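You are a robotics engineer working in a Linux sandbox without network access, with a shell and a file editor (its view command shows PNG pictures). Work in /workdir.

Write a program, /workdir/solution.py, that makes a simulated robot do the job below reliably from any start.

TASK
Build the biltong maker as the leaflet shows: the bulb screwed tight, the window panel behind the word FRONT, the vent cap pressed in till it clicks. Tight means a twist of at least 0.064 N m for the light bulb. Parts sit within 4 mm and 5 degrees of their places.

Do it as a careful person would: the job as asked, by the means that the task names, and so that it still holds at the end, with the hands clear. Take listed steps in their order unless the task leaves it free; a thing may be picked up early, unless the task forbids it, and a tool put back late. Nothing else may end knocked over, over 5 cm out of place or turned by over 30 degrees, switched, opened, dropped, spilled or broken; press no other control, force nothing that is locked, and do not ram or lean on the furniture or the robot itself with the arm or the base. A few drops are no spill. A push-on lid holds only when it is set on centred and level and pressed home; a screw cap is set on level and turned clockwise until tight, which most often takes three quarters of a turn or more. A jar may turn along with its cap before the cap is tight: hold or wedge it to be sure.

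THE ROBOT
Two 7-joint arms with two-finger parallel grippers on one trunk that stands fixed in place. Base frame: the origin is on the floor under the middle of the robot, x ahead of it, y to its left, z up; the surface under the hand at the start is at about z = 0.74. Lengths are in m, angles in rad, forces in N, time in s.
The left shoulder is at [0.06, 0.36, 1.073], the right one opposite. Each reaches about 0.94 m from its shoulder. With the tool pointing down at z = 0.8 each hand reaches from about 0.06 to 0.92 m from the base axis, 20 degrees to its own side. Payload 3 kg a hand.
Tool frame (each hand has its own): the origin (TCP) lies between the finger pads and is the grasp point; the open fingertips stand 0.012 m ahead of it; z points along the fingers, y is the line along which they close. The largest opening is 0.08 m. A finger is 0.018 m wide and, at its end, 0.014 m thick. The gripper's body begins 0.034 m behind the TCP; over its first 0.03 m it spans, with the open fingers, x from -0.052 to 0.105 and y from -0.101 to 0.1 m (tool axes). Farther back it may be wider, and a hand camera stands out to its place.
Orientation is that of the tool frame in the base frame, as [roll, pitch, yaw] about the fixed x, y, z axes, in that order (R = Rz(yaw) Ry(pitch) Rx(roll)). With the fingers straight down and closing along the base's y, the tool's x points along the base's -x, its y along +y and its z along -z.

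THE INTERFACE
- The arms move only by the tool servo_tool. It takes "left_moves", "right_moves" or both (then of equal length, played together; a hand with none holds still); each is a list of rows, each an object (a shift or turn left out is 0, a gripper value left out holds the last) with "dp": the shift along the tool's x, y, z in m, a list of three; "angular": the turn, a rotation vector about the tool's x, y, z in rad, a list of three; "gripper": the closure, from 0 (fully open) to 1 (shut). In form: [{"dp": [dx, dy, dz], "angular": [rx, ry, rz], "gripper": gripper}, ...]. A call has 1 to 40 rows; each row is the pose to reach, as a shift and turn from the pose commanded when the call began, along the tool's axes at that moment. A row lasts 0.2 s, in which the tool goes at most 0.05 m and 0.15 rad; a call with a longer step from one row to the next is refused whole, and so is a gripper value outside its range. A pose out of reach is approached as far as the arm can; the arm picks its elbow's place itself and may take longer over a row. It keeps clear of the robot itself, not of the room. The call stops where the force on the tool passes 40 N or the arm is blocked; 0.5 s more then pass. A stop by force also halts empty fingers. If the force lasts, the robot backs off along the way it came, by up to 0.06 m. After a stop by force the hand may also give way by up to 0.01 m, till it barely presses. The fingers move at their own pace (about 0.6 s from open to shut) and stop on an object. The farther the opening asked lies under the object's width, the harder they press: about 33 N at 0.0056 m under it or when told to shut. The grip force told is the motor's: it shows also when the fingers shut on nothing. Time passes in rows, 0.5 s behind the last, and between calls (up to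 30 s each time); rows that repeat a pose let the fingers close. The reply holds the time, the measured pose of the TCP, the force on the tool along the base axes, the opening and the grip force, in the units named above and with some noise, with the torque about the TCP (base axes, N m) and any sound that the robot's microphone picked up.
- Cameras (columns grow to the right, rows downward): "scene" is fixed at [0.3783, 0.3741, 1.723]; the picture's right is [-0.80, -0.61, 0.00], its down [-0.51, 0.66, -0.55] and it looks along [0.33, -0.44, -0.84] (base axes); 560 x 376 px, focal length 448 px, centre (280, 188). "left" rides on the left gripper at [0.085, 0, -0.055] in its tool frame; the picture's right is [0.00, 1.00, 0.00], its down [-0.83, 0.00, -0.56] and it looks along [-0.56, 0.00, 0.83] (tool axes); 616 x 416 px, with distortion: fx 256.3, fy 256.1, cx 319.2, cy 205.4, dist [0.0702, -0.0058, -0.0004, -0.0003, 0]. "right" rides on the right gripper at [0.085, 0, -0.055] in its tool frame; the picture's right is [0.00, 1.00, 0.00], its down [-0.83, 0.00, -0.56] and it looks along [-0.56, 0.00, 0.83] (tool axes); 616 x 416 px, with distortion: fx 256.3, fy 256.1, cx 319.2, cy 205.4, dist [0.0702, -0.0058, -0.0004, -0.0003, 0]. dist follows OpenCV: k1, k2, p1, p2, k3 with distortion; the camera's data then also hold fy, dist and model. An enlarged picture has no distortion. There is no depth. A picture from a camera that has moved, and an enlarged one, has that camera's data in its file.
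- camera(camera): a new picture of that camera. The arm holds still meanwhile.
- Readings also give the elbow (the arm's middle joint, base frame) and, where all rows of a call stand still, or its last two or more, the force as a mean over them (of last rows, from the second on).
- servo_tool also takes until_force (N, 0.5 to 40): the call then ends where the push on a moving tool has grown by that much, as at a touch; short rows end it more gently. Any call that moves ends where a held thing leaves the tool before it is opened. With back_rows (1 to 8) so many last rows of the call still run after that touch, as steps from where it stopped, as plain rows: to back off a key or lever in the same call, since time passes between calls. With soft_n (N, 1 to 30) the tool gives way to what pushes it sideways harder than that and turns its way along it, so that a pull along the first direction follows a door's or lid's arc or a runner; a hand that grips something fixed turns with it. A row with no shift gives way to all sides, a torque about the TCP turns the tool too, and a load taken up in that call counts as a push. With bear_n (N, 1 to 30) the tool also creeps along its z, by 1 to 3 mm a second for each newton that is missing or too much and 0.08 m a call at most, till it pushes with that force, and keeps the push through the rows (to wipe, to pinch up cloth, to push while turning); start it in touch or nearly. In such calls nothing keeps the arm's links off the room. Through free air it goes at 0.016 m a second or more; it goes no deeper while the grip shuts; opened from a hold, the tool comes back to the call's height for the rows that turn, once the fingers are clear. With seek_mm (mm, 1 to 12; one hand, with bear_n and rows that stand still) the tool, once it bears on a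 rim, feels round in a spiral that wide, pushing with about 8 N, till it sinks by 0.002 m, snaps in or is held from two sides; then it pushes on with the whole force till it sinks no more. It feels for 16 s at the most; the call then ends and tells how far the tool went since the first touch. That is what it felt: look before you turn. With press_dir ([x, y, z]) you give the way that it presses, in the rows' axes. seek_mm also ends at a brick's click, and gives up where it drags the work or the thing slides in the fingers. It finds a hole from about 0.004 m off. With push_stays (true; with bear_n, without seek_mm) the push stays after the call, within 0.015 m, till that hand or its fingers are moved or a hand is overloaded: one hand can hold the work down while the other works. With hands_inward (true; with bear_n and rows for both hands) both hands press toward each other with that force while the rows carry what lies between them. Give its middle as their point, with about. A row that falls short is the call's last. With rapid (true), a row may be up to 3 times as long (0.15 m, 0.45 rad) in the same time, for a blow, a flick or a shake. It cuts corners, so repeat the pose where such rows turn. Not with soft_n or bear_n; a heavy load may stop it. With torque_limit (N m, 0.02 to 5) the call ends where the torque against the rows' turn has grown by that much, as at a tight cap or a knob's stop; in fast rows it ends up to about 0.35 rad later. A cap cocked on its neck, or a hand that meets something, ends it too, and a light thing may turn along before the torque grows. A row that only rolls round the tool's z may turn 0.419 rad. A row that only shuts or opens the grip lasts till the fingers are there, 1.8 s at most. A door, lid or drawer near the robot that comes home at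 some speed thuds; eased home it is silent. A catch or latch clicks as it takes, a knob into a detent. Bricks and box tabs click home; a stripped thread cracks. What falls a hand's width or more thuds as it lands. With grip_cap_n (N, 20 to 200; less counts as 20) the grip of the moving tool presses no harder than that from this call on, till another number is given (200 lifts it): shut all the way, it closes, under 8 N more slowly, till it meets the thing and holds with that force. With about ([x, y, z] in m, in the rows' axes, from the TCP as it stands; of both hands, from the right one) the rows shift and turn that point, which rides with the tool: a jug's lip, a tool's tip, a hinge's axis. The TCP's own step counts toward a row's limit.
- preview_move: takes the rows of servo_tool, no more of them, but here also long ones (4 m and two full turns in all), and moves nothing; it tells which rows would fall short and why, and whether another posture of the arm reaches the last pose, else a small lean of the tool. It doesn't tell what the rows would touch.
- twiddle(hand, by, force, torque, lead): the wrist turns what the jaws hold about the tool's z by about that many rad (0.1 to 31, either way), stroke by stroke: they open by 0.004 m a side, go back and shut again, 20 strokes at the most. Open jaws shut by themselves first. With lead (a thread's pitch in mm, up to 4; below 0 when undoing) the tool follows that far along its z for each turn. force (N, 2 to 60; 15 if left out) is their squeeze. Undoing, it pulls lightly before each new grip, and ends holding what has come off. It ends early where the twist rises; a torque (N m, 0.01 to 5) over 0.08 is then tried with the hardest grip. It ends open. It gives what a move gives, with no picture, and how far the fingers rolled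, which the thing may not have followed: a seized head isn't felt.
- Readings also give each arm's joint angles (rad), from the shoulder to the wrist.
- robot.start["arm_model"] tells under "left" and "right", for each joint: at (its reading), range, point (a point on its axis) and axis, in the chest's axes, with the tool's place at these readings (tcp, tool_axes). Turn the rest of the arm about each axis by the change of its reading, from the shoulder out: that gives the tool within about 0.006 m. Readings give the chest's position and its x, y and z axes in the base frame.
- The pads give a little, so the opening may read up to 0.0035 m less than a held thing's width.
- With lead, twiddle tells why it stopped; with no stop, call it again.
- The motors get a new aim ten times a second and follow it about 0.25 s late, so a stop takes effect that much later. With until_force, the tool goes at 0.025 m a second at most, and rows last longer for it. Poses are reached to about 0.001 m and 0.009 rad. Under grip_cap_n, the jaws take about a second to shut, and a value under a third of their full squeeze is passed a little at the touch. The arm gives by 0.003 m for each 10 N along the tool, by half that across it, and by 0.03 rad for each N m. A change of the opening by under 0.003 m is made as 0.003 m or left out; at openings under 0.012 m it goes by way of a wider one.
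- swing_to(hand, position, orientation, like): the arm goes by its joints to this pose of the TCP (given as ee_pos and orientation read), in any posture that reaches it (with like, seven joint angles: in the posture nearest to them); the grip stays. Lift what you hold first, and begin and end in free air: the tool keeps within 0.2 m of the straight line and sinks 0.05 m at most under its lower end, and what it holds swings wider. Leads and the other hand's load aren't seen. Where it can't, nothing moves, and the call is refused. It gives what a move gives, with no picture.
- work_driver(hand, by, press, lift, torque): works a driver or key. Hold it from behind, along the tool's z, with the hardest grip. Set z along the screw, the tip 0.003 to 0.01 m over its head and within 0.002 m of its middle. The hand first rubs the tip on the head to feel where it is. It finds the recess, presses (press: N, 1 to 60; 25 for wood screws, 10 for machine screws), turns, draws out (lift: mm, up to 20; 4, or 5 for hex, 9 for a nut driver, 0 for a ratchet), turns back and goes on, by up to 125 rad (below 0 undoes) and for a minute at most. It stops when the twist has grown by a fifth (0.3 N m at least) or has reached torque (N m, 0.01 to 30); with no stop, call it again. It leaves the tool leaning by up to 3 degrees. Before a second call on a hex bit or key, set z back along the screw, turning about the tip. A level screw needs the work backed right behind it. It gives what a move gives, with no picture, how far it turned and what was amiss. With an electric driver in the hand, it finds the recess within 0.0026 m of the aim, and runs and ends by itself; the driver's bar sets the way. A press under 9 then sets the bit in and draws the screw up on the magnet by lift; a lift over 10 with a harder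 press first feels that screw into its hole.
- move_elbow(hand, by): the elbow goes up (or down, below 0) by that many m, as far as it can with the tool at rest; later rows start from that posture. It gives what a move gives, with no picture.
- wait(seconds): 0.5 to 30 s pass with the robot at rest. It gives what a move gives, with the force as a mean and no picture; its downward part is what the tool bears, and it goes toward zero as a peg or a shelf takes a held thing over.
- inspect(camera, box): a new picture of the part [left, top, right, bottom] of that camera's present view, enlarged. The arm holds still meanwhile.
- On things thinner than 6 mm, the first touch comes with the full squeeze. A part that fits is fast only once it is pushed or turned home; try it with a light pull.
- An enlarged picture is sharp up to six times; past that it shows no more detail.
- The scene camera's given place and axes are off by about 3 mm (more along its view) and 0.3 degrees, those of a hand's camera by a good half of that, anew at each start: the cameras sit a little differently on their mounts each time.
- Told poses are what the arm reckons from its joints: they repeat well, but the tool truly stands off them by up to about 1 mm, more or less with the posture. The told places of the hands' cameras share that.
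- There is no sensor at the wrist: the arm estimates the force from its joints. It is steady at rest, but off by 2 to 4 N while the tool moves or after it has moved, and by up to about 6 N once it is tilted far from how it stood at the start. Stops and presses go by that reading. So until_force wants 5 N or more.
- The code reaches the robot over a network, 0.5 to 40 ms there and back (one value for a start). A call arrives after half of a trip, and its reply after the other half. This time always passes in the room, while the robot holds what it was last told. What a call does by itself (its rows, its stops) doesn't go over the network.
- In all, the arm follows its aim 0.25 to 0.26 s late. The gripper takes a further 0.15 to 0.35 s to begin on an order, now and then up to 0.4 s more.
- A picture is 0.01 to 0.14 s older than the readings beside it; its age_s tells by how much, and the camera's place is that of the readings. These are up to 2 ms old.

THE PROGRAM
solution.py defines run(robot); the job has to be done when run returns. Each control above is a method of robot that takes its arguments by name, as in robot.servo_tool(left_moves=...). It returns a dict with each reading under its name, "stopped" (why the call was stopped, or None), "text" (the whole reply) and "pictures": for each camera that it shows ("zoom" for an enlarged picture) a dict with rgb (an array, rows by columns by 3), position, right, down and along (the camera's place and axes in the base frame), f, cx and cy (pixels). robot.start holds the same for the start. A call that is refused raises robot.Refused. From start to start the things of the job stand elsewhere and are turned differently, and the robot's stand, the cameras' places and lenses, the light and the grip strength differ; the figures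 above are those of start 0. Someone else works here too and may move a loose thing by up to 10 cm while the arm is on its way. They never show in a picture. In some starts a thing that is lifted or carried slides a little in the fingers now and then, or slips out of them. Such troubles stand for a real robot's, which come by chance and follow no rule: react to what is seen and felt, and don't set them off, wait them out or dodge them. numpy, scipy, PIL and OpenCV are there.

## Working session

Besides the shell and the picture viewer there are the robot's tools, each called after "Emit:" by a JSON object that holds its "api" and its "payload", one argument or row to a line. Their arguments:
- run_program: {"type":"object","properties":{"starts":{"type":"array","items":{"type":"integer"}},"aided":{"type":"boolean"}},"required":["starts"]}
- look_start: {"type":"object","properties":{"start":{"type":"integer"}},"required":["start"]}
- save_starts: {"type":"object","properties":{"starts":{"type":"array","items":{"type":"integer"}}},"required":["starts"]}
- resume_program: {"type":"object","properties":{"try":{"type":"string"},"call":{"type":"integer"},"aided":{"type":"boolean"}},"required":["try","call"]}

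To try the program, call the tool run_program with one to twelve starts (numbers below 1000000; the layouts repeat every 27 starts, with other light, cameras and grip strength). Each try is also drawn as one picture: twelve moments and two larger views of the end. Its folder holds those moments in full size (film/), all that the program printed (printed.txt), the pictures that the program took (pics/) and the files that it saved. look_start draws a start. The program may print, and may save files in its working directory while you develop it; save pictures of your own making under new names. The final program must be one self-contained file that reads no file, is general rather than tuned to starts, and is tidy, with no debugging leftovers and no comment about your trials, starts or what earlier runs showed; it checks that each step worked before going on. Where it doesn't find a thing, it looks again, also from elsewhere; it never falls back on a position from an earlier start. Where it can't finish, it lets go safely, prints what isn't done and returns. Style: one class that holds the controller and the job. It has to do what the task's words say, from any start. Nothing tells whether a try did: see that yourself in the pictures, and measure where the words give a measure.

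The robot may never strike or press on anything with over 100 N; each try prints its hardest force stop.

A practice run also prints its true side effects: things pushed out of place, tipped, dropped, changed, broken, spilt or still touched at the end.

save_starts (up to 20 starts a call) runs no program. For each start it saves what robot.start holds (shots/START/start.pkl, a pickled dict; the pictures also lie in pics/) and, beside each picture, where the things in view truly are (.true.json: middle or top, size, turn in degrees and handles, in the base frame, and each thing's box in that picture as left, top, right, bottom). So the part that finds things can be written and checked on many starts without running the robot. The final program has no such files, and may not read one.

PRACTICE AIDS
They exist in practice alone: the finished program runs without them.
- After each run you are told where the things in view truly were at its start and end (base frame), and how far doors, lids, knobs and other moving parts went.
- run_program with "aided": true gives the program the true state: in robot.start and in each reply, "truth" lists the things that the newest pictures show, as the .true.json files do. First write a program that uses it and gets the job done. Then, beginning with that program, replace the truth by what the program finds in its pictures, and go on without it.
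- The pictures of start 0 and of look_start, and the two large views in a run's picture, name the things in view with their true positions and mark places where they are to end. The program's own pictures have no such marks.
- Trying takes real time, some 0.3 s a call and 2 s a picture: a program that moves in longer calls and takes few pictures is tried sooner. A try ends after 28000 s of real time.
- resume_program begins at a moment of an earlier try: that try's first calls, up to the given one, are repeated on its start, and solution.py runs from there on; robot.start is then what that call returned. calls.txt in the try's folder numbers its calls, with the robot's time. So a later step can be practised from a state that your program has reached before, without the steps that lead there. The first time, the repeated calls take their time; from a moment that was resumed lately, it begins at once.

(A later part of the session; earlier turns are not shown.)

```bash
cd /workdir && cat src/20_vision.py src/40_look.py
```

```text
def make_view(picture, hand, tool_pose, hands):
    """A picture with its camera's told place on the hand and the hands that may hide things."""
    camera = np.eye(4)
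    camera[:3] = np.array([picture[key] for key in ("right", "down", "along", "position")]).T
    colour = np.log(cv2.GaussianBlur(picture["rgb"].astype(np.float32), (0, 0), 0.6) + 8)
    return SimpleNamespace(colour=colour, focal=picture["f"], hand=hand, hands=hands,
                           centre=np.array([picture["cx"], picture["cy"]]) - 0.5,
                           tool=tool_pose, lens=inverse(tool_pose) @ camera, camera=camera)


def project(view, points):
    local = apply(inverse(view.camera), points)
    return local[..., :2] / np.maximum(local[..., 2:], 1e-3) * view.focal + view.centre


def in_picture(view, pixels):
    return ((pixels > 2) & (pixels < np.array(view.colour.shape[1::-1]) - 3)).all(-1)


def sample(image, pixels):
    flat = pixels.reshape(-1, pixels.shape[-2], 2).astype(np.float32)
    values = cv2.remap(image, flat, None, cv2.INTER_LINEAR, borderMode=cv2.BORDER_REPLICATE)
    return values.reshape(pixels.shape[:-1] + image.shape[2:])


def hidden(eye, points, things, skin=0.0007):
    """Which of the points the things hide from the eye."""
    blocked = np.zeros(points.shape[:-1], bool)
    for item in things:
        into = inverse(item.pose)
        start = apply(into, eye)
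        rays = apply(into, points) - start
        rays[np.abs(rays) < 1e-9] = 1e-9
        for low, high in item.shape.boxes:
            if ((low < start) & (start < high)).all():
                continue
            first, second = (low + skin - start) / rays, (high - skin - start) / rays
            enter, leave = np.minimum(first, second).max(-1), np.maximum(first, second).min(-1)
            blocked |= (enter < leave) & (enter > 0) & (enter < 1)
    return blocked


def colour_map(view, name):
    """How surely each pixel shows the named colour, from 0 to 1."""
    red, green, blue = np.moveaxis(view.colour, -1, 0)
    warm, light = red - blue, view.colour.mean(-1)

    def above(value, level, width):
        return np.clip((value - level) / width + 0.5, 0, 1)

    leaf = above(green - (red + blue) / 2, 0.12, 0.06) * (1 - above(warm, 0.15, 0.1))
    wood, table = above(warm, 0.22, 0.12), above(-warm, 0.2, 0.1) * (1 - leaf)
    plain = np.clip(1 - wood - table - leaf, 0, 1)
    level = np.median(light[table > 0.5]) if (table > 0.5).any() else np.median(light)
    white = plain * above(light, min(level + 0.25, 5.4), 0.2)
    return {"wood": wood, "table": table, "green": leaf, "plain": plain, "white": white,
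            "grey": plain - white, "tinted": 1 - plain, "solid": 1 - table,
            "dark": above(level - light, 0.45, 0.4) * (1 - table)}[name].astype(np.float32)


def plan_view(views, name, height, grid):
    """The named colour as the views show it at this height, and where they show it at all."""
    points = np.dstack([grid, np.full(grid.shape[:2], height)])
    total, weight = np.zeros((2,) + grid.shape[:2], np.float32)
    for view in views:
        eye, pixels = view.camera[:3, 3], project(view, points)
        if not hasattr(view, "free"):
            view.free = free_pixels(view)
        steep = unit(eye - points)[..., 2] ** 6
        seen = steep * in_picture(view, pixels) * sample(view.free, pixels)
        total += seen * sample(colour_map(view, name), pixels)
        weight += seen
    return (total + 0.003) / (weight + 0.01)


def free_pixels(view):
    """A mask of the pixels that no hand covers."""
    mask = np.ones(view.colour.shape[:2], np.float32)
    for hand in view.hands:
        for corners in hand.shape.boxes:
            points = apply(hand.pose, box_skin(corners, 0.03))
            points = points[apply(inverse(view.camera), points)[:, 2] > 0.03]
            if len(points):
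                hull = cv2.convexHull(project(view, points).astype(np.int32))
                cv2.fillConvexPoly(mask, hull, 0.0)
    return mask


def scan(views, kind, height, region, count=1, step=0.003):
    """The likeliest places of a kind of thing standing at this height, with their scores."""
    form = SHAPES[kind]
    pad = int(0.19 / step)
    xs, ys = (np.arange(low - pad * step, high + pad * step, step) for low, high in region)
    grid = np.dstack(np.meshgrid(xs, ys, indexing="ij"))
    maps = [plan_view(views, name, height + points[0, 2], grid) for name, points in form.marks]
    rows, columns = len(xs) - 2 * pad, len(ys) - 2 * pad
    yaws = np.arange(-90, 90, 3.0) if form.period else [0.0]
    best, best_yaw = np.zeros((2, rows, columns), np.float32)
    for yaw in yaws:
        score = np.ones((rows, columns), np.float32)
        for colours, (_, points) in zip(maps, form.marks):
            cells = np.round(apply(turn("z", yaw), points)[:, :2] / step).astype(int) + pad
            score *= 0.1 + 0.9 * sum(colours[i:i + rows, j:j + columns] for i, j in cells) / len(cells)
        best_yaw[score > best] = yaw
        best = np.maximum(best, score)
    found = []
    for _ in range(count):
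        i, j = np.unravel_index(best.argmax(), best.shape)
        pose = shift(xs[i + pad], ys[j + pad], height) @ turn("z", best_yaw[i, j])
        found.append((float(best[i, j]) ** (1 / len(maps)), pose))
        cv2.circle(best, (int(j), int(i)), int(0.012 / step), 0.0, -1)
    return found


def lines_of(item, eye):
    """The pieces of line that a thing shows to an eye, in the thing's frame."""
    eye = apply(inverse(item.pose), eye)
    lines = [item.shape.pieces]
    for start, end, radius in item.shape.tubes:
        ends = np.array([start, end], float)
        side = unit(np.cross(ends[1] - ends[0], eye - ends[0])) * radius
        lines.append(pieces([ends + side, ends - side]))
    for centre, radius in item.shape.balls:
        sight = eye - centre
        share = radius / np.linalg.norm(sight)
        across = unit(np.cross(sight, (0.3, 0.1, 1)))
        axes = np.array([across, np.cross(unit(sight), across), unit(sight)])
        rim = np.array(ring(radius * np.sqrt(1 - share ** 2), radius * share)) @ axes
        lines.append(rim[rim.mean(1)[:, 2] > -0.5 * radius] + centre)
    return np.concatenate(lines)


def lever(frame, points, gradients):
    """How values with these gradients at these points change with a twist in this frame."""
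    local = gradients @ frame[:3, :3]
    return np.c_[local, np.cross(apply(inverse(frame), points), local)]


def trace(view, item, others, reach, peaks=6):
    """Looks for edges in a picture, up to reach to both sides of each visible line of a thing."""
    eye = view.camera[:3, 3]
    lines = apply(item.pose, lines_of(item, eye))
    ends = project(view, lines)
    length = np.linalg.norm(ends[:, 1] - ends[:, 0], axis=1)
    depth = apply(inverse(view.camera), lines.mean(1))[:, 2]
    keep = in_picture(view, ends).all(1) & (length > 1.5) & (depth > 0.03)
    tested = lines[:, :1] + np.array([0.1, 0.5, 0.9])[:, None] * (lines[:, 1:] - lines[:, :1])
    keep[keep] = ~hidden(eye, tested[keep], [item, *others, *view.hands]).any(1)
    if keep.sum() < 3:
        return None
    lines, ends, length, depth = lines[keep], ends[keep], length[keep], depth[keep]
    along, pixel = ends[:, 1] - ends[:, 0], depth / view.focal
    normal = unit(along[:, ::-1] * (1, -1))
    half = int(np.clip(reach / np.median(pixel), 4, 90))
    spots = ends[:, :1] + np.linspace(0.1, 0.9, 8)[:, None] * along[:, None]
    steps = np.arange(-half - 2, half + 3)
    profile = sample(view.colour, spots[:, :, None] + steps[:, None] * normal[:, None, None]).mean(1)
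    slope = np.linalg.norm(profile[:, 2:] - profile[:, :-2], axis=-1)
    before, at, after = slope[:, :-2], slope[:, 1:-1], slope[:, 2:]
    crest = np.where((at >= before) & (at > after) & (at > 0.025), at, 0)
    place = steps[2:-2] + (before - after) / np.minimum(2 * (before - 2 * at + after), -1e-6)
    order = np.argsort(-crest, axis=1)[:, :peaks]
    crest, place = (np.take_along_axis(values, order, 1) for values in (crest, place))
    middle = lines.mean(1)
    sideways = np.c_[normal, -dot(normal, project(view, middle) - view.centre) / view.focal]
    return SimpleNamespace(view=view, item=item, points=middle, pixel=pixel,
                           gradients=sideways @ view.camera[:3, :3].T,
                           weight=np.clip(length / 12, 0.3, 1), strength=crest / (crest + 0.12),
                           offsets=np.where(crest > 0, place, 0) * pixel[:, None])


def settle(traces, rows, sigmas, spent, starts, scales):
    """From each start, the steps that bring the lines onto nearby edges; the best one is given.

    rows tell how each line moves with the unknowns, sigmas how far these may be off, and spent
    how far they have gone already.
    """
    offsets, strength, pixel, weight = (np.concatenate([getattr(t, key) for t in traces])
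                                        for key in ("offsets", "strength", "pixel", "weight"))
    noise = np.hypot(0.0005, 0.5 * pixel)
    steps = starts
    for scale in scales:
        width = np.hypot(scale, 0.7 * pixel)[:, None]
        gaps = offsets - (steps @ rows.T)[..., None]
        pull = strength / (1 + (gaps / width) ** 2) ** 2
        pick = pull.argmax(-1)
        aims = offsets[np.arange(len(offsets)), pick]
        match = pull.max(-1) * weight
        weighted = rows.T * (match / np.hypot(noise, scale / 2) ** 2)[:, None]
        normal = weighted @ rows + np.diag(sigmas ** -2.0)
        right = dot(weighted, aims[:, None]) - spent / sigmas ** 2
        steps = np.linalg.solve(normal, right[..., None])[..., 0]
    score = match.sum(1) - 0.15 * (((steps + spent) / sigmas) ** 2).sum(1)
    best = score.argmax()
    return steps[best], match[best], weight, normal[best]


def fit(views, loose, fixed, mounts, calibrate=False):
    """Moves the loose things till their lines lie on the edges in the views.

    loose holds pairs of a thing and how far its pose may be off, as a shift and a turn in its
    pivot's frame. Each view's camera gives a little too; with calibrate, so do the camera mounts.
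    Each loose thing gets a quality, from 0 to 1, and the spread left in its pose.
    """
    items = [item for item, _ in loose]
    sigmas = [np.r_[sigma[:3], np.radians(sigma[3:])] + 1e-5 for _, sigma in loose]
    sigmas += [VIEW_ERROR] * len(views) + [MOUNT_ERROR * (1 if calibrate else 1e-3)] * len(HANDS)
    sigmas = np.array(sigmas)
    spent = np.zeros_like(sigmas)
    priors, told = [item.pose for item in items], dict(mounts)
    random = np.random.default_rng(0)

    def place_all():
        for item, prior, step in zip(items, priors, spent):
            item.pose = prior @ item.pivot @ twist(step) @ inverse(item.pivot)
        for hand, step in zip(HANDS, spent[-len(HANDS):]):
            mounts[hand] = told[hand] @ CAMERA @ twist(step) @ inverse(CAMERA)
        for view, step in zip(views, spent[len(items):]):
            view.camera = view.tool @ mounts[view.hand] @ view.lens @ twist(step)

    def improve(chosen, reach, starts, scales):
        place_all()
        traces, rows = [], []
        for (v, view), i in product(enumerate(views), chosen):
            found = trace(view, items[i], [o for o in (*items, *fixed) if o is not items[i]], reach)
            if found:
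                block = np.zeros((len(found.points),) + sigmas.shape)
                joints = {i: (1, items[i].pose @ items[i].pivot), len(items) + v: (-1, view.camera),
                          HANDS.index(view.hand) - len(HANDS): (-1, view.tool @ CAMERA)}
                for index, (sign, frame) in joints.items():
                    block[:, index] = sign * lever(frame, found.points, found.gradients)
                traces.append(found)
                rows.append(block.reshape(len(block), -1))
        if not traces:
            return
        step, match, weight, normal = settle(traces, np.vstack(rows), sigmas.ravel(), spent.ravel(),
                                             starts.reshape(len(starts), -1), scales)
        moved = [*chosen, *range(len(items), len(spent))]
        spent[moved] += step.reshape(spent.shape)[moved]
        owners = np.concatenate([[id(t.item)] * len(t.points) for t in traces])
        spread = np.sqrt(np.diag(np.linalg.inv(normal))).reshape(spent.shape)
        for i in chosen:
            own = owners == id(items[i])
            items[i].quality = match[own].sum() / (weight[own].sum() + 2)
            items[i].spread = spread[i]

    for i, item in enumerate(items):
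        item.quality, item.spread = 0.0, sigmas[i]
        size = np.linalg.norm(item.shape.skin - item.pivot[:3, 3], axis=1).max()
        play = sigmas[i, :3].max() + size * sigmas[i, 3:].max()
        starts = np.zeros((80,) + sigmas.shape)
        starts[1:, i] = random.normal(size=(79, 6)) * sigmas[i]
        first = np.clip(play / 4, 0.001, 0.004)
        improve([i], 2 * play + 0.004, starts, np.geomspace(first, 0.0007, 7))
    for scale in (0.001, 0.0006):
        improve(range(len(items)), 0.004, np.zeros((1,) + sigmas.shape), [scale, 0.0005, 0.0004])
    place_all()


def lean_of(item, base_pose):
    """The angle by which a built-in panel leans; other parts don't lean."""
    top = apply(inverse(base_pose @ item.seat) @ item.pose, (0, 0, PANEL_HEIGHT))
    return -np.degrees(top[1] / PANEL_HEIGHT) if item.kind in PANELS else 0.0

    # Looking

    def look(self, hand, points=None):
        """An enlarged picture of the points, or of nearly all that the hand's camera sees."""
        lens = self.lenses[hand]
        size = np.array(lens["rgb"].shape[1::-1])
        low, high = size * (0.1, 0), size * (0.9, 0.8)
        if points is not None:
            local = apply(inverse(self.pose(hand) @ CAMERA), points)
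            spots = np.clip(local[:, :2] / np.maximum(local[:, 2:], 0.02), -1.3, 1.3)
            spots *= 1 + lens["dist"][0] * dot(spots, spots)[:, None]
            pixels = spots * lens["f"] + (lens["cx"], lens["cy"])
            low = np.clip(pixels.min(0) - 15, 0, size - 70)
            high = np.clip(pixels.max(0) + 15, low + 70, size)
        reply = self.call("inspect", camera=hand, box=[int(value) for value in (*low, *high)])
        hands = [self.arm(hand)[0], *self.arm(OTHER[hand])]
        view = make_view(reply["pictures"]["zoom"], hand, self.pose(hand), hands)
        view.camera = view.tool @ self.mounts[hand] @ view.lens
        return view

    def vantage(self, hand, points, azimuth, elevation, distance):
        """A free tool pose from which the camera sees the points, looking about the given way."""
        options = product(np.arange(-90, 91, 15), range(-9, 76, 12), (-0.05, 0, 0.07, 0.15),
                          (0, 25, -25), (0, 15))
        around, dips, farther, aside, raised = np.array(list(options)).T
        sights = sight_line(azimuth + around, dips)
        eyes = (points.min(0) + points.max(0)) / 2 - sights * (distance + farther[:, None])
        poses = tool_poses(np.c_[eyes, azimuth + around + aside, 0 * aside, 56 - dips + raised])
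        poses = poses @ shift(*-CAMERA[:3, 3])
        cost = (angle_between(sights, sight_line(azimuth, elevation)) / 25 + 5 * np.abs(farther)
                + np.abs(aside) / 100 + raised / 100)
        load = self.held[OTHER[hand]]
        arm = self.arm(OTHER[hand]) if load else []
        spare, body, tip = self.margins(hand, poses, OPEN, self.things + arm)
        cost += shortfall(spare - 0.015, 0.03) + shortfall(np.minimum(body, tip) - 0.02, 0.028)
        cost += FORBIDDEN * (poses[:, 0, 3] < NEAREST)
        order = np.argsort(cost)[:60]
        for i in order:
            local = apply(inverse(poses[i] @ CAMERA), points)
            outside = (np.abs(local[:, :2]) > local[:, 2:] * (1.1, 0.75)).any(1)
            screens = [*self.others(load), *arm, obstacle(poses[i], *hand_boxes(OPEN))]
            cost[i] += 4 * (outside | hidden(eyes[i], points, screens, skin=0.002)).mean()
        best = order[cost[order].argmin()]
        return poses[best], cost[best]

    def observe(self, hand, points, azimuth, elevation, distance=0.3, frame=None):
        """Goes to see the points, and takes a picture of the frame's points or of these."""
        pose, cost = self.vantage(hand, points, azimuth, elevation, distance)
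        if cost >= FORBIDDEN:
            raise RuntimeError(f"the {hand} hand finds no place to look from")
        self.travel(hand, pose)
        return self.look(hand, points if frame is None else frame)

    def refit(self, views, *loose, calibrate=False):
        """Fits things to the views, and tells whether all of them were found there."""
        items, before = [item for item, _ in loose], self.base.pose
        fit(views, loose, self.others(*items), self.mounts, calibrate)
        for item in self.things:
            if item.seat is not None:
                carried = before if any(item is other for other in self.others(*items)) else self.base.pose
                item.pose = self.base.pose @ item.seat @ turn("x", lean_of(item, carried))
        for hand, item in self.held.items():
            if item:
                item.pivot = inverse(item.pose) @ self.pose(hand)
        return all(item.quality > FOUND for item in items)

    def search(self, views, kind, region=WORKSPACE):
        """The best thing of a kind in the views that overlaps none of the known ones, or None."""
        height = TABLE + {"bulb": 0.004, "rod": 0.013}.get(kind, 0)
        found = []
        for score, pose in scan(views, kind, height, region, {"rod": 10, "holder": 10}.get(kind, 3)):
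            item = thing(kind, pose)
            if kind == "rod":
                pose[2, 3] = TABLE + (ROD_ON_REST if self.on_rest(pose) else ROD_RADIUS)
            if score < 0.7 or self.overlaps(item, 0.012):
                continue
            standing = self.in_slots(item, "window") if kind == "holder" else []
            fit(views, [(item, ROUGHLY)], self.things + standing, self.mounts)
            if item.quality > FOUND and not self.overlaps(item, 0.003):
                found.append((score ** 2 * item.quality, item))
        return max(found, key=lambda pair: pair[0])[1] if found else None

    def overlaps(self, item, depth):
        things = [other for other in self.things if (other.kind, item.kind) != ("rest", "rod")]
        return clearance(item.pose[None], item.shape.boxes, things)[0] < -min(depth, np.ptp(item.shape.skin, axis=0).min() / 3)

    def on_rest(self, pose):
        return any((np.abs(apply(inverse(rest.pose), pose[:3, 3])[:2]) < (0.045, 0.05)).all()
                   for rest in self.all_of("rest"))

    def all_of(self, *kinds):
        return [item for item in self.things if item.kind in kinds]

    def in_slots(self, holder, kind):
        return [thing(kind, holder.pose @ shift(0, SLOT_PITCH * (slot - 1.5), SLOT_FLOOR))
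                for slot in range(4)]

    def overview(self, stations):
        """Pictures of the table from above, the hands at each pair of places in turn."""
        views = []
        for station in stations:
            for hand, (x, y) in station.items():
                self.travel(hand, tool((x, y, 1.23), tilt=-8))
                views.append(self.look(hand))
        return views

    def survey(self):
        """Finds all the parts, the holder, the rod rest and what stands round them."""
        for hand in HANDS:
            x, y, z = self.pose(hand)[:3, 3]
            self.move(hand, tool((max(x, 0.5), y, z + 0.02)), tool((max(x, 0.55), min(y, 0.3), 1.2)))
        views = self.overview([{"left": (0.6, 0.27), "right": (0.6, -0.4)}, {"right": (0.62, -0.1)}])
        for kind in ("base", "lid", "holder", "pan", "rest", "rod", "rod", "rod", "bulb", "cap"):
            item = self.search(views, kind)
            if not item:
                views += self.overview([{"right": (0.52, -0.3), "left": (0.55, 0.08)}])
                item = self.search(views, kind)
            if not item:
                raise RuntimeError(f"no {kind} is to be seen")
            self.things.append(item)
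            if kind == "base":
                self.base = item
                self.find_room(views)
            elif kind == "holder":
                self.things += self.in_slots(item, "window")
        self.room.append(obstacle(self.all_of("bulb")[0].pose, *disc_boxes(0.02, (-0.004, 0.02))))
        self.views = views
        self.calibrate(views)
        self.find_panels(views)

    def find_room(self, views):
        """Takes what lies left of the table's edge, and the paper behind the base, as tall obstacles."""
        xs, ys = np.arange(0.5, 1.2, 0.005), np.arange(-0.8, 0.9, 0.005)
        grid = np.dstack(np.meshgrid(xs, ys, indexing="ij"))
        table = plan_view(views, "table", TABLE, grid)[xs < 0.8] > 0.6
        boxes = [box((-1, 2), (ys[table.mean(0) > 0.3].max(), 2), (0, 2))]
        paper = (plan_view(views, "plain", TABLE, grid) > 0.7).astype(np.uint8)
        paper = cv2.morphologyEx(paper, cv2.MORPH_OPEN, np.ones((2, 10), np.uint8))
        x, y, _ = self.base.pose[:3, 3]
        for left in np.arange(y + 0.1, y - 0.6, -0.1):
            rows = paper[:, (ys <= left) & (ys > left - 0.1)].any(1) & (xs > x + 0.12)
            if rows.any():
                foot = xs[rows.argmax()]
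                boxes += [box((foot + lean, 2), (left - 0.1, left), (0, TABLE + height))
                          for lean, height in ((0, 0.1), (0.02, 0.2), (0.04, 0.28))]
        self.room.append(obstacle(np.eye(4), *boxes))

    def calibrate(self, views):
        """Looks at the base from several sides to learn how the cameras sit, and where FRONT is."""
        socket = apply(self.base.pose, [(0, 0, UPRIGHT_TOP - 0.03)])
        frame = apply(self.base.pose, self.base.shape.skin)
        close = []
        for hand in reversed(HANDS):
            for azimuth, elevation in ((15, 75), (80, 55), (0, 40)):
                close.append(self.observe(hand, socket, -SIDE[hand] * azimuth, elevation, 0.28, frame))
        if not self.refit(close + views, (self.base, ROUGHLY), calibrate=True):
            raise RuntimeError("the base is not where it was seen")
        face = np.array(list(product([-0.085], np.linspace(-0.06, 0.06, 120), np.linspace(0.01, 0.026, 12))))
        light = sample(close[-1].colour, project(close[-1], apply(self.base.pose, face))).mean(-1)
        if (light < np.percentile(light, 70) - 0.35).mean() < 0.05:
            self.base.pose = self.base.pose @ turn("z", 180)

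    def find_panels(self, views):
        """Tells which panel stands in each slot of the holder, and how."""
        holder = self.all_of("holder")[0]
        frame = apply(holder.pose, box_skin(box(0.123, 0.1, (0, BOX_TOP)), 1))
        tops = apply(holder.pose, box_skin(box((-0.1, 0), 0.08, (0.15, BOX_TOP)), 1))
        views = views + [self.observe("left", tops, heading(holder.pose) + aside, 45, 0.33, frame)
                         for aside in (-20, 10)]
        self.refit(views, (holder, ROUGHLY))
        self.things = self.others(*self.all_of("window"))
        panels = self.in_slots(holder, "window")
        for slot, blank in enumerate(panels):
            options = [thing("window", blank.pose), thing("gauze", blank.pose),
                       thing("gauze", blank.pose @ turn("z", 180))]
            for option in options:
                fit(views, [(option, STANDING)], self.things + panels[:slot] + panels[slot + 1:], self.mounts)
            panels[slot] = max(options, key=lambda option: option.quality)
        wide = [panel for panel in panels if panel.kind == "window"]
        if len(wide) != 2:
            raise RuntimeError("the holder doesn't hold two wide and two gauze panels")
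        edge = dots(0.1, (0, 0), PANEL_HEIGHT, 0.01)
        green = colour_map(views[-1], "green")
        max(wide, key=lambda panel: sample(green, project(views[-1], apply(panel.pose, edge))).mean()).kind = "back"
        self.things += panels
```

```bash
cd /workdir && cat src/50_handle.py src/60_job.py src/70_steps.py; cat e10.py e12.py dbg.py off.py lg.sh
```

```text
    # Handling

    def strain(self, hand, poses, width, things):
        """A cost for how near the worst tool pose along the first axis comes to the limits."""
        spare, body, tip = self.margins(hand, poses.reshape(-1, 4, 4), width, things)
        cost = shortfall(spare, 0.04) + shortfall(body, 0.012) + shortfall(tip, 0.003)
        return cost.reshape(poses.shape[:-2]).max(0)

    def plan(self, item, way, things):
        """The best way to get a part through the poses of the way, the last one being its seat.

        It gives the cost, the hand and grip that take the part, the hand and grip that place it,
        and the spin with which it goes into the seat.
        """
        how = HANDLING[item.kind]
        grips, retreat = how.grips, shift(z=-STANDOFF)
        palm = clearance(item.pose @ grips, hand_boxes(how.opening)[:5], [item])
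        costs = how.costs + shortfall(palm, 0.008)
        taken = np.concatenate([[item.pose @ grips @ retreat, item.pose @ grips],
                                lifting(item)[:, None] @ grips])
        placed = np.array(way)[:, None, None] @ how.spins[:, None] @ grips
        placed = np.concatenate([placed, placed[-1:] @ retreat])
        take = {hand: self.strain(hand, taken, how.opening, things) for hand in HANDS}
        place = {hand: self.strain(hand, placed, how.opening, things) for hand in HANDS}
        plans = []
        for giver, taker in product(HANDS, repeat=2):
            link = np.where(np.eye(len(grips)), 0, np.inf) if giver == taker else pair_costs(item.kind)
            total = (costs + take[giver])[:, None] + link + place[taker].min(0)
            first, second = np.unravel_index(total.argmin(), total.shape)
            plans.append(SimpleNamespace(cost=total.min(), giver=giver, first=grips[first], hand=taker,
                                         grip=grips[second], spin=how.spins[place[taker][:, second].argmin()]))
        return min(plans, key=lambda plan: plan.cost)

    def grasp(self, hand, item, grip, sigma):
        """Goes to the part, looks where exactly it is, and shuts the fingers on it."""
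        how = HANDLING[item.kind]
        self.travel(hand, item.pose @ grip @ shift(z=-STANDOFF))
        near = item.shape.skin[np.linalg.norm(item.shape.skin - grip[:3, 3], axis=1) < 0.3]
        if not self.refit([self.look(hand, apply(item.pose, near))], (item, sigma)):
            raise RuntimeError(f"the {item.kind} is not where it was seen")
        self.set_width(hand, how.opening)
        goal = item.pose @ grip
        self.move(hand, goal @ shift(z=-0.035), step=0.012)
        if not self.move(hand, goal, step=0.005, until_force=10):
            raise RuntimeError(f"the fingers met something on their way to the {item.kind}")
        self.call("servo_tool", **{hand + "_moves": [{"gripper": 1}] * 3}, grip_cap_n=how.force)
        if self.now["stopped"] or abs(self.width(hand) - how.width + 0.001) > 0.004:
            raise RuntimeError(f"the fingers didn't shut on the {item.kind}")
        item.gripped = self.width(hand)
        item.pivot = grip.copy()
        self.held = {hand: item, OTHER[hand]: None}

    def release(self, hand, opening):
        """Opens the fingers and draws them back."""
        if self.held[hand]:
            self.held[hand].pivot, self.held[hand] = np.eye(4), None
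        self.set_width(hand, opening)
        self.move(hand, self.pose(hand) @ shift(z=-STANDOFF), step=0.012)

    def fetch(self, item, entry, path):
        """Takes a part in by the poses of the entry, so that it can go on along the path."""
        plan = self.plan(item, entry + path, self.others(item))
        if plan.cost >= FORBIDDEN:
            raise RuntimeError(f"there is no way to get the {item.kind} to its place")
        self.grasp(plan.giver, item, plan.first, STANDING if item.kind in PANELS else ROUGHLY)
        for pose, step in zip(lifting(item), (0.006, 0.016)):
            self.move(plan.giver, pose @ item.pivot, step=step)
        if plan.hand != plan.giver:
            apart = (plan.first - plan.grip) @ (0, 0, -WRIST_TO_TCP, 1)
            yaw = 90 * SIDE[plan.giver] * np.sign(apart[0])
            self.travel(plan.giver, shift(*MEETING) @ turn("z", yaw) @ item.pivot)
            self.grasp(plan.hand, item, plan.grip, SLID)
            self.release(plan.giver, HANDLING[item.kind].opening + 0.02)
        self.travel(plan.hand, entry[0] @ plan.spin @ item.pivot)
        self.move(plan.hand, *(pose @ plan.spin @ item.pivot for pose in entry), step=0.012)
        return plan.hand, plan.spin

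    def sight(self, hand, anchors, directions):
        """Looks at the held part and at what it goes into, with both cameras, and fits them."""
        item, side = self.held[hand], SIDE[hand]
        parts = [item, *(anchor for anchor, _ in anchors)]
        distance = 0.2 + np.ptp(item.shape.skin[:, 2]) * 0.6
        views = [self.look(hand)]
        views += [self.observe(OTHER[hand], skin_of(item), side * azimuth, elevation, distance,
                               skin_of(*parts)) for azimuth, elevation in directions]
        self.refit(views, (item, HELD), *anchors)
        slid = thing(item.kind, item.pose)
        slid.pivot = item.pivot
        fit(views, [(slid, SLID)], self.others(item), self.mounts)
        if slid.quality > item.quality + 0.08:
            item.pose, item.pivot = slid.pose, inverse(slid.pose) @ self.pose(hand)
            self.refit(views, (item, HELD), *anchors)
        if min(item.quality, max(anchor.quality for anchor, _ in anchors)) < FOUND:
            raise RuntimeError(f"the {item.kind} or its seat is not where it should be")

    def insert(self, hand, poses):
        """Takes the held part through the poses till it bears, and tells whether it is then down."""
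        item = self.held[hand]
        goals = [pose @ item.pivot for pose in poses]
        self.move(hand, goals[0], step=0.008)
        self.move(hand, *goals[1:], shift(z=-0.003) @ goals[-1], step=0.004, until_force=6)
        return self.pose(hand)[2, 3] - goals[-1][2, 3] < 0.003

    def install(self, item, entry, path, anchors, directions, across):
        """Fetches a part and sets it into its seat; gives the hand, which still holds it.

        path gives the poses into the seat for a grip; the part is seen from the directions, as
        azimuths toward the holding hand and elevations, at the entry's last pose. Where it doesn't
        go down, it is seen anew and tried a little to either side, across.
        """
        hand, spin = self.fetch(item, entry, path(np.eye(4)))
        for nudge in (0, 1, -1, 2, -2):
            self.sight(hand, anchors, directions)
            poses = path(spin @ item.pivot)
            aside = shift(*poses[-1][:3, :3] @ np.multiply(across, nudge))
            if self.insert(hand, [aside @ pose @ spin for pose in poses]):
                return hand
            rise = shift(z=poses[0][2, 3] - item.pose[2, 3])
            self.move(hand, rise @ self.pose(hand), entry[-1] @ spin @ item.pivot, step=0.006)
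        raise RuntimeError(f"the {item.kind} doesn't go into its seat")

    def confirm(self, hand, item, seat, anchors):
        """Lets go of a part that is set down, and checks that it has settled in its seat."""
        self.release(hand, HANDLING[item.kind].opening)
        parts = [item, *(anchor for anchor, _ in anchors)]
        views = [self.look(eye, skin_of(*parts)) for eye in HANDS]
        self.refit(views, (item, SET_DOWN), *anchors)
        found = inverse(self.base.pose) @ item.pose
        seat = min(seat @ HANDLING[item.kind].spins, key=lambda pose: np.abs(pose - found).sum())
        print("CONFIRM", item.kind, np.round(untwist(inverse(seat) @ found) * np.r_[1e3, 1e3, 1e3, 57, 57, 57], 1))
        item.seat = seat

    # The job

    def on_base(self, item, points=(0, 0, 0)):
        """Points of a thing, in the base's frame."""
        return apply(inverse(self.base.pose) @ item.pose, points)

    def anchors(self, *kinds):
        """The base and the panels of these kinds that stand in it, with how far they may be off."""
        panels = [(panel, LEANING) for panel in self.all_of(*kinds) if panel.seat is not None]
        return [(self.base, NEARLY), *panels]

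    def screw_bulb(self, bulb):
        def over(height):
            return self.base.pose @ shift(z=SOCKET_TOP + height)

        def path(_):
            return [over(0.004), over(-0.01)]

        hand = self.install(bulb, [over(0.09), over(0.012)], path, self.anchors(),
                            [(25, 25), (-25, 35)], (0.002, 0, 0))
        self.held[hand], bulb.pivot = None, np.eye(4)
        for _ in range(4):
            if self.call("twiddle", hand=hand, by=25, torque=0.18, lead=2.8)["stopped"]:
                break
        bulb.seat = shift(z=SOCKET_TOP - 0.019)
        bulb.pose = self.base.pose @ bulb.seat
        self.release(hand, 0.06)

    def lay_pan(self, pan):
        seat = shift(z=UPRIGHT_TOP)

        def path(grip):
            place, edge = self.base.pose @ seat, (0.05 * np.sign(grip[0, 3]), 0, 0)
            return [*edge_first(place, edge, 7, PEG_TOP - UPRIGHT_TOP, 0.004, 0.0013), place]

        entry = [self.base.pose @ shift(z=PEG_TOP + 0.025)]
        hand = self.install(pan, entry, path, self.anchors(), [(30, 25), (90, 35)], (0.0015, 0, 0))
        self.confirm(hand, pan, seat, self.anchors())

    def stand_wide(self, panel):
        end = 1 if panel.kind == "back" else -1
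        lean = 15 * (end * self.base.pose[0, 0] > 0)
        seat = wide_seat(end)

        def place(out=0.0, up=0.0, inward=0.0):
            return self.base.pose @ seat @ shift(0, out, up) @ turn("x", inward)

        def path(grip):
            edge = (WIDE_HALF * np.sign(grip[0, 3]), 0, 0)
            return [*edge_first(place(), edge, 2, BASE_TOP - GROOVE_FLOOR, 0.003, 0.001),
                    place(0, 0.005), place(0.0016, 0.003, 0.5), place(0.0016, 0, 0.5)]

        entry = [place(0.025, 0.145, lean), place(0.012, 0.085, lean / 2), place(0.004, 0.042)]
        hand = self.install(panel, entry, path, self.anchors(), [(45, 25), (90, 30)], (0, 0.001, 0))
        self.move(hand, shift(*place()[:3, 1] * 0.002) @ self.pose(hand), step=0.002)
        self.confirm(hand, panel, seat, self.anchors())

    def stand_gauze(self, panel, end):
        seat = gauze_seat(end)

        def place(along=0.0, out=0.0, up=0.0):
            return self.base.pose @ seat @ shift(along, -out, up)

        def path(grip):
            lead, up = np.sign(grip[0, 3]), BASE_TOP - GROOVE_FLOOR + 0.005
            corner = (lead * GAUZE_HALF, PANEL_HALF, 0)
            stops = [(-0.003, 0.016, 6, 9), (-0.003, 0, 6, 9), (0.0015, 0, 6, 9), (0.0015, 0, 0, 9), (0, 0, 0, 0)]
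            poses = [place(lead * along, out, up) @ about(corner, turn("z", lead * yaw) @ turn("x", lean))
                     for along, out, yaw, lean in stops]
            return [*poses, *edge_first(place(), (lead * GAUZE_HALF, 0, 0), 0.3, up - 0.005, 0, 0)[1:2],
                    place(0, 0, 0.005), place(0, -0.0012, 0.003), place(0, -0.0012)]

        entry = [place(0, 0.045, 0.045) @ turn("x", 5)]
        anchors = self.anchors("back", "window")
        hand = self.install(panel, entry, path, anchors, [(60, 50), (0, 25)], (0, 0.001, 0))
        self.confirm(hand, panel, seat, anchors)

    def taking_cost(self, rod, things):
        return self.plan(rod, [shift(z=0.06) @ rod.pose], things).cost

    def hanging_cost(self, rod, things, base_pose):
        """What it would cost to take this rod from among these things once the panels stand."""
        return self.plan(rod, [base_pose @ rod_seat(0)], things + [walls(base_pose)]).cost

    def make_room(self):
        """Gets the base within easy reach, and the rods out from under the walls to be."""
        start, rods = self.base.pose, self.rods_by_distance()
        if max(self.taking_cost(rod, self.others(*rods)) for rod in rods) >= FORBIDDEN:
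            self.drag_base(self.base_place(start, (0.025, 0, 0) + start[:3, 3], self.others(self.base)))
        goal = self.base.pose
        if goal[0, 3] > EASY_REACH + 0.01:
            goal = self.base_place(start, (EASY_REACH, *goal[1:3, 3]), self.others(self.base, *rods))
        for k, rod in enumerate(rods):
            if self.hanging_cost(rod, self.others(self.base, *rods[:k + 1]), goal) > 1.2:
                self.lay_aside(rod, self.free_place(rod, goal))
        if goal is not self.base.pose:
            self.drag_base(goal)

    def rods_by_distance(self):
        """The loose rods, the farthest from the base first."""
        rods = [rod for rod in self.all_of("rod") if rod.seat is None]
        return sorted(rods, key=lambda rod: -np.linalg.norm(self.on_base(rod)))

    def base_place(self, start, wish, things):
        """The free place nearest to the wish to which the base may be moved from its first one."""
        steps = np.array([step for step in product(np.arange(-0.04, 0.041, 0.002), repeat=2)
                          if np.hypot(*step) < BASE_PLAY])
        places = np.array([shift(*step) @ start for step in steps])
        gaps = clearance(places, box(0.085, 0.125, (0.001, BASE_TOP))[None], things)
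        away = np.linalg.norm((places[:, :3, 3] - wish), axis=1)
        return places[(away + 0.01 * shortfall(gaps - 0.002, 0.002)).argmin()]

    def drag_base(self, goal):
        plan = self.plan(self.base, [goal], self.others(self.base))
        self.grasp(plan.hand, self.base, plan.grip, NEARLY)
        self.move(plan.hand, goal @ plan.grip, step=0.003)
        self.release(plan.hand, HANDLING["base"].opening + 0.01)
        middle = apply(self.base.pose, [(0, 0, BASE_TOP)])
        views = [self.observe(plan.hand, middle, azimuth, 60, 0.3, skin_of(self.base)) for azimuth in (30, -30)]
        if not self.refit(views, (self.base, ROUGHLY)):
            raise RuntimeError("the base is not where it was put")

    def free_place(self, rod, base_pose):
        """A nearby spot of bare table to which a rod can be taken, and from which it can be hung."""
        xs, ys = (np.arange(low, high, 0.02) for low, high in WORKSPACE)
        places = np.array([shift(x, y, TABLE + ROD_RADIUS) @ turn("z", yaw)
                           for x, y, yaw in product(xs, ys, (0, 90))])
        room, things = box(0.04, ROD_HALF + 0.03, ROD_RADIUS), self.others(rod)
        spots = np.array([apply(place, box_skin(room, 0.02))[:, :2] for place in places])
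        bare = plan_view(self.views, "table", TABLE, spots).mean(1) > 0.93
        places = places[bare & (clearance(places, room[None], things) > 0)]
        grips = np.array([tool((0, 0, 0.02), yaw) for yaw in (90, -90)])[:, None]
        around, over = things + [walls(base_pose)], base_pose @ shift(z=BOX_TOP)
        costs = np.min([self.strain(hand, (places @ grips)[None], OPEN, around)
                        + self.strain(hand, (over @ grips)[None], OPEN, []).min()
                        for hand in HANDS], axis=(0, 1))
        costs += np.linalg.norm(places[:, :3, 3] - rod.pose[:3, 3], axis=1)
        for place in places[np.argsort(costs)[:90:3]]:
            if (self.hanging_cost(thing("rod", place), things, base_pose) < 1.5
                    and self.plan(rod, [place], things).cost < FORBIDDEN):
                return place
        raise RuntimeError("there is no way to get a rod from beside the base")

    def lay_aside(self, rod, place):
        hand, spin = self.fetch(rod, [shift(z=0.03) @ place], [place])
        self.insert(hand, [shift(z=height) @ place @ spin for height in (0.012, 0.003)])
        self.release(hand, HANDLING["rod"].opening + 0.004)
        rod.pose = place

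    def hang_rod(self, rod, notch):
        seat = rod_seat(notch)

        def path(grip):
            faces = [self.on_base(panel, (0, PANEL_HALF, PANEL_HEIGHT))[1] for panel in self.all_of("gauze")]
            place, play = self.base.pose @ seat @ shift(y=np.mean(faces)), np.ptp(faces) / 2 - ROD_HALF
            edge = (0, ROD_HALF * (1 if grip[1, 2] > 0 else -1), 0)
            poses = edge_first(place, edge, 6, PANEL_HEIGHT - NOTCH_FLOOR, 0.005 - play, 0.002 + abs(play))
            return [*poses, place @ shift(z=0.012), place]

        entry = [self.base.pose @ seat @ shift(z=0.05)]
        hand = self.install(rod, entry, path, self.anchors("gauze"), [(0, 30)], (0.001, 0, 0))
        self.confirm(hand, rod, seat, self.anchors("gauze"))

    def put_lid(self, lid):
        seat = shift(z=BOX_TOP - LID_RIM)

        def path(_):
            faces = [(0, y, PANEL_HEIGHT) for y in (-PANEL_HALF, PANEL_HALF)]
            tops = np.vstack([self.on_base(panel, faces) for panel in self.all_of(*PANELS)])[:, :2]
            lead = np.where(tops.max(0) + tops.min(0) > 0, 1, -1)
            near, far = (tops * lead).max(0) - LID_INNER, (tops * lead).min(0) + LID_INNER
            dipped = about((*lead * LID_INNER, LID_RIM), turn("y", 4 * lead[0]) @ turn("x", -2.5 * lead[1]))
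            wide, snug = lead * (near + 0.005), lead * (np.minimum(near, far) - (0.003, 0.0015))
            stops = [(wide, 0.014), (wide, 0.004), (snug, 0.004), ((0, 0), 0.003), ((0, 0), 0)]
            poses = [self.base.pose @ seat @ shift(*place, up) for place, up in stops]
            return [*(pose @ dipped for pose in poses[:3]), *poses[2:]]

        entry = [self.base.pose @ shift(z=BOX_TOP + 0.04)]
        hand = self.install(lid, entry, path, self.anchors(*PANELS), [(60, 5), (0, 10)], (0.001, 0.001, 0))
        self.confirm(hand, lid, seat, self.anchors(*PANELS))

    def press_cap(self, cap):
        lid = self.all_of("lid")[0]

        def path(_):
            return [lid.pose @ shift(z=COLLAR_TOP + z) for z in (0.004, -0.004)]

        anchors, entry = [(lid, SET_DOWN)], [lid.pose @ shift(z=COLLAR_TOP + 0.012)]
        lid.seat, seat = None, lid.seat @ shift(z=COLLAR_TOP - CAP_SPIGOT)
        hand = self.install(cap, entry, path, anchors, [(75, 15), (0, 15)], (0.0015, 0, 0))
        print(self.call("servo_tool", **{hand + "_moves": [{}] * 15}, bear_n=28)["text"])
        self.confirm(hand, cap, seat, anchors)

    def steps(self):
        """The steps of the job in the leaflet's order: what each achieves, and how."""
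        def first(kind):
            return next(item for item in self.all_of(kind) if item.seat is None)

        return [
            ("finding the parts", self.survey),
            ("making room", self.make_room),
            ("the bulb", lambda: self.screw_bulb(first("bulb"))),
            ("the drip pan", lambda: self.lay_pan(first("pan"))),
            ("the back panel", lambda: self.stand_wide(first("back"))),
            ("the window panel", lambda: self.stand_wide(first("window"))),
            ("the first gauze panel", lambda: self.stand_gauze(first("gauze"), -1)),
            ("the second gauze panel", lambda: self.stand_gauze(first("gauze"), 1)),
            ("the first rod", lambda: self.hang_rod(self.rods_by_distance()[0], 1)),
            ("the second rod", lambda: self.hang_rod(self.rods_by_distance()[0], -1)),
            ("the third rod", lambda: self.hang_rod(self.rods_by_distance()[0], 0)),
            ("the lid", lambda: self.put_lid(first("lid"))),
            ("the vent cap", lambda: self.press_cap(first("cap"))),
        ]
def run(robot):
    b=Builder(robot)
    try:
        for k,(name,step) in enumerate(b.steps()):
            step(); b.mark('s%d'%k)
        for h in HANDS: b.park(h)
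        say('ALL DONE')
    except Exception: say('failed in',name); oops()
RUN,K='022_start27',2
def run(robot):
    b=resume(robot,f'/workdir/runs/{RUN}/s{K}.pkl')
    try:
        for k,(name,step) in enumerate(b.steps()):
            if k>K: step(); b.mark('s%d'%k)
        for h in HANDS: b.park(h)
        say('ALL DONE')
    except Exception: say('failed in',name); oops()


# ---- development only ----
import pickle, os, time, traceback
import builtins, sys
_file = open('log.txt', 'w', buffering=1)
def print(*a, **k): builtins.print(*a, file=_file)
def say(*a): builtins.print(*a); print(*a)
def oops():
    print(traceback.format_exc()); builtins.print(traceback.format_exc().strip().split('\n')[-1])
np.set_printoptions(suppress=True, linewidth=200)
_log = {'n': 0, 'pics': 0}
def show(it):
    e = Rotation.from_matrix(it.pose[:3, :3]).as_euler('ZYX', degrees=True)
    return f"{it.kind} {np.round(it.pose[:3,3],4)} ypr {np.round(e,2)} q {it.quality:.2f}"
def mm(T):
    v = untwist(T); return f"{np.round(v[:3]*1e3,1)}mm {np.round(np.degrees(v[3:]),2)}deg"
def overlay(view, items, others):
    im = np.clip(np.exp(view.colour) - 8, 0, 255).astype('u1'); eye = view.camera[:3, 3]
    for k, it in enumerate(items):
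        lines = apply(it.pose, lines_of(it, eye))
        if not len(lines): continue
        hid = hidden(eye, lines.mean(1), [*items, *others, *view.hands]) | (apply(inverse(view.camera), lines.mean(1))[:, 2] < 0.03)
        a = lines[:, 0] * .7 + lines[:, 1] * .3; b = lines[:, 0] * .3 + lines[:, 1] * .7
        for p, q in zip(project(view, a)[~hid], project(view, b)[~hid]):
            f = lambda x: tuple(np.clip(np.round(x * 16), -1e6, 1e6).astype(int).tolist())
            cv2.line(im, f(p), f(q), [(255,0,0),(0,255,0),(255,0,255),(255,255,0),(0,255,255)][k % 5], 1, cv2.LINE_AA, 4)
    return im
def slim(it):
    return dict(kind=it.kind, pose=it.pose.copy(), pivot=getattr(it, 'pivot', None), boxes=it.shape.boxes if it.kind == 'obstacle' else None)
def fat(d):
    if d['kind'] == 'obstacle': return obstacle(d['pose'], *d['boxes'])
    it = thing(d['kind'], d['pose'].copy()); it.pivot = d['pivot'].copy(); return it
_Builder = Builder
class Builder(_Builder):
    def call(self, name, **a):
        r = super().call(name, **a); self.calls = getattr(self, 'calls', 0) + 1
        extra = [l for l in r['text'].split('\n') if l.strip() and not l.startswith(('t:', 'hardest', 'stops so', 'left_', 'right_', 'chest', 'left joints', 'right joints', 'stopped in'))]
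        if name != 'inspect' and (r['stopped'] or extra):
            h = a.get('hand') or ('left' if 'left_moves' in a else 'right')
            print(f'   [{self.calls}] {name} {h}: STOP={str(r["stopped"])[:75]} F={r[h+"_contact_force"]} w={r[h+"_width"]}', extra)
        for t in r.get('truth', []): self.__dict__.setdefault('truth', {})[t['name'] + (str(np.round(t['centre'], 2)) if 0 else '') + str(sum(u['name'] == t['name'] for u in r['truth'][:r['truth'].index(t)]))] = t
        return r
    def look(self, hand, points=None):
        v = super().look(hand, points); _log['pics'] += 1; v.n = _log['pics']; return v
    def go(self, hand, goal, things):
        t = time.process_time(); super().go(hand, goal, things)
        print(f'  [{self.calls}] t={self.now["t"]:.0f} go {hand} {np.round(tool_angles(hand, goal), 2)} elbow y {self.now[hand+"_elbow"][1]:.2f} sw {57*linkage(self.models[hand], np.array(self.now[hand + "_joint angles"]))[2][3,2]:.0f} cpu {time.process_time()-t:.1f}')
    def route(self, hand, goal, things):
        r = super().route(hand, goal, things)
        if r[1] > 0: print('   route lack', hand, round(r[1], 4), np.round(tool_angles(hand, self.pose(hand)), 2), '->', np.round(tool_angles(hand, goal), 2))
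        return r
    def refit(self, views, *loose, **k):
        _log['n'] += 1; n = _log['n']; items = [i for i, _ in loose]; before = [i.pose.copy() for i in items]
        os.makedirs('fits', exist_ok=True)
        pickle.dump(dict(views=[{**{a: b for a, b in vars(v).items() if a not in ('colour', 'free', 'hands')}, 'hands': [slim(h) for h in v.hands]} for v in views],
                         loose=[(slim(i), s) for i, s in loose], fixed=[slim(o) for o in self.others(*items)], mounts=dict(self.mounts)), open(f'fits/{n:03d}.pkl', 'wb'))
        ok = super().refit(views, *loose, **k)
        for i, b in zip(items, before): print(f'  [{self.calls}] fit{n} {show(i)} moved {mm(inverse(b) @ i.pose)}')
        ims = [overlay(v, items, self.others(*items)) for v in views[-3:]]; h = min(i.shape[0] for i in ims)
        cv2.imwrite(f'fits/{n:03d}.jpg', np.hstack([i[:h] for i in ims])[..., ::-1], [1, 88])
        return ok
    def dump(self, name='state.pkl'):
        pickle.dump(dict(things=[{**slim(t), 'extra': {k: v for k, v in vars(t).items() if k not in ('shape', 'pose', 'pivot', 'kind')}} for t in self.things], room=[slim(t) for t in self.room], mounts=self.mounts,
                         start={k: v for k, v in self.now.items() if k != 'pictures'}, calls=self.calls, views=getattr(self,'views',[]) if name=='s0.pkl' else [], lenses=self.lenses,
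                         held={h: next((k for k, t in enumerate(self.things) if t is i), None) for h, i in self.held.items()}), open(name, 'wb'))
    def load(self, name):
        d = pickle.load(open(name, 'rb')); self.things = [fat(t) for t in d['things']]; self.room = [fat(t) for t in d['room']]; self.mounts = d['mounts']
        for t, e in zip(self.things, d['things']): vars(t).update(e['extra'])
        self.base = self.all_of('base')[0]; self.calls = d['calls']; self.views = d.get('views', [])
        self.held = {h: None if k is None else self.things[k] for h, k in d.get('held', dict.fromkeys(HANDS)).items()}
    def plan(self, item, way, things):
        t = time.process_time(); p = super().plan(item, way, things)
        g = lambda G: np.round(np.r_[G[:3, 3] * 1e3, tool_angles('right', G)[3:]]).astype(int).tolist()
        print(f'PLAN {item.kind} cost {p.cost:.2f} {p.giver} {g(p.first)}' + (f' -> {p.hand} {g(p.grip)}' if p.hand != p.giver else ''), 'spin', round(heading(p.spin)), f'cpu {time.process_time()-t:.1f}')
        return p
    def insert(self, hand, poses):
        r = super().insert(hand, poses); print(f'  [{self.calls}] insert -> {r}', mm(inverse(poses[-1]) @ self.held[hand].pose)); return r
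    def true(self, *names):
        for k, t in getattr(self, 'truth', {}).items():
            if any(k.startswith(n) for n in names): print('    TRUE', t['name'], t['centre'], 'yaw', t['yaw'], 'tilt', t['tilt'])
    def mark(self, name):
        self.dump(name + '.pkl'); print(f'==== {name} call {self.calls} t={self.now["t"]:.0f}')
def resume(robot, path):
    d = pickle.load(open(path, 'rb')); first = pickle.load(open('/workdir/shots/0/start.pkl', 'rb'))
    class R:
        start = {**d['start'], **robot.start, 'pictures': d.get('lenses', first['pictures'])}
        def __getattr__(s, k): return getattr(robot, k)
    b = Builder(R()); b.load(path); return b
"offline helpers: a Builder on a kinematic fake robot"
import sys,pickle,os,glob
sys.path.insert(0,'/workdir')
src=open('/workdir/lib.py').read()+open('/workdir/dbg.py').read().replace("open('log.txt', 'w', buffering=1)","sys.stdout")
exec(compile(src,'sol','exec'),globals())
class Fake:
    Refused=ValueError
    def __init__(s,start):
        s.start=dict(start);s.now=dict(start);s.now['text']='';s.now['stopped']=None;s.paths=[]
    def T(s,h): return shift(*s.now[h+'_ee_pos'])@turn('xyz',np.degrees(s.now[h+'_orientation']))
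    def put(s,h,T):
        s.now[h+'_ee_pos']=T[:3,3].tolist();s.now[h+'_orientation']=Rotation.from_matrix(T[:3,:3]).as_euler('xyz').tolist()
    def servo_tool(s,left_moves=None,right_moves=None,**k):
        for h,rows in(('left',left_moves),('right',right_moves)):
            if not rows: continue
            assert len(rows)<=40
            A=s.T(h);prev=np.eye(4)
            for r in rows:
                D=twist(np.r_[r.get('dp',[0,0,0]),r.get('angular',[0,0,0])]);e=untwist(inverse(prev)@D);prev=D
                assert np.linalg.norm(e[:3])<=0.05 and np.linalg.norm(e[3:])<=0.15,e
                if 'gripper' in r: s.now[h+'_width']=0.08*(1-r['gripper'])
            s.put(h,A@D);s.now['t']+=0.2*len(rows)+0.5
        return dict(s.now)
def offline(path):
    d=pickle.load(open(path,'rb'));st=dict(d['start']);st['pictures']=pickle.load(open('/workdir/shots/0/start.pkl','rb'))['pictures']
    b=Builder(Fake(st));b.load(path);return b
def last(s): return sorted(glob.glob(f'/workdir/runs/*_start{s}'))[-1]
#!/bin/bash
# short view of a log: lg.sh run [from-pattern]
grep -v "^    \|^  File\| fit[0-9]* " /workdir/runs/$1/log.txt | sed 's/  */ /g; s/\[ /[/g' | cut -c1-${W:-170} | awk -v p="${2:-.}" '$0~p{f=1} f'
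```

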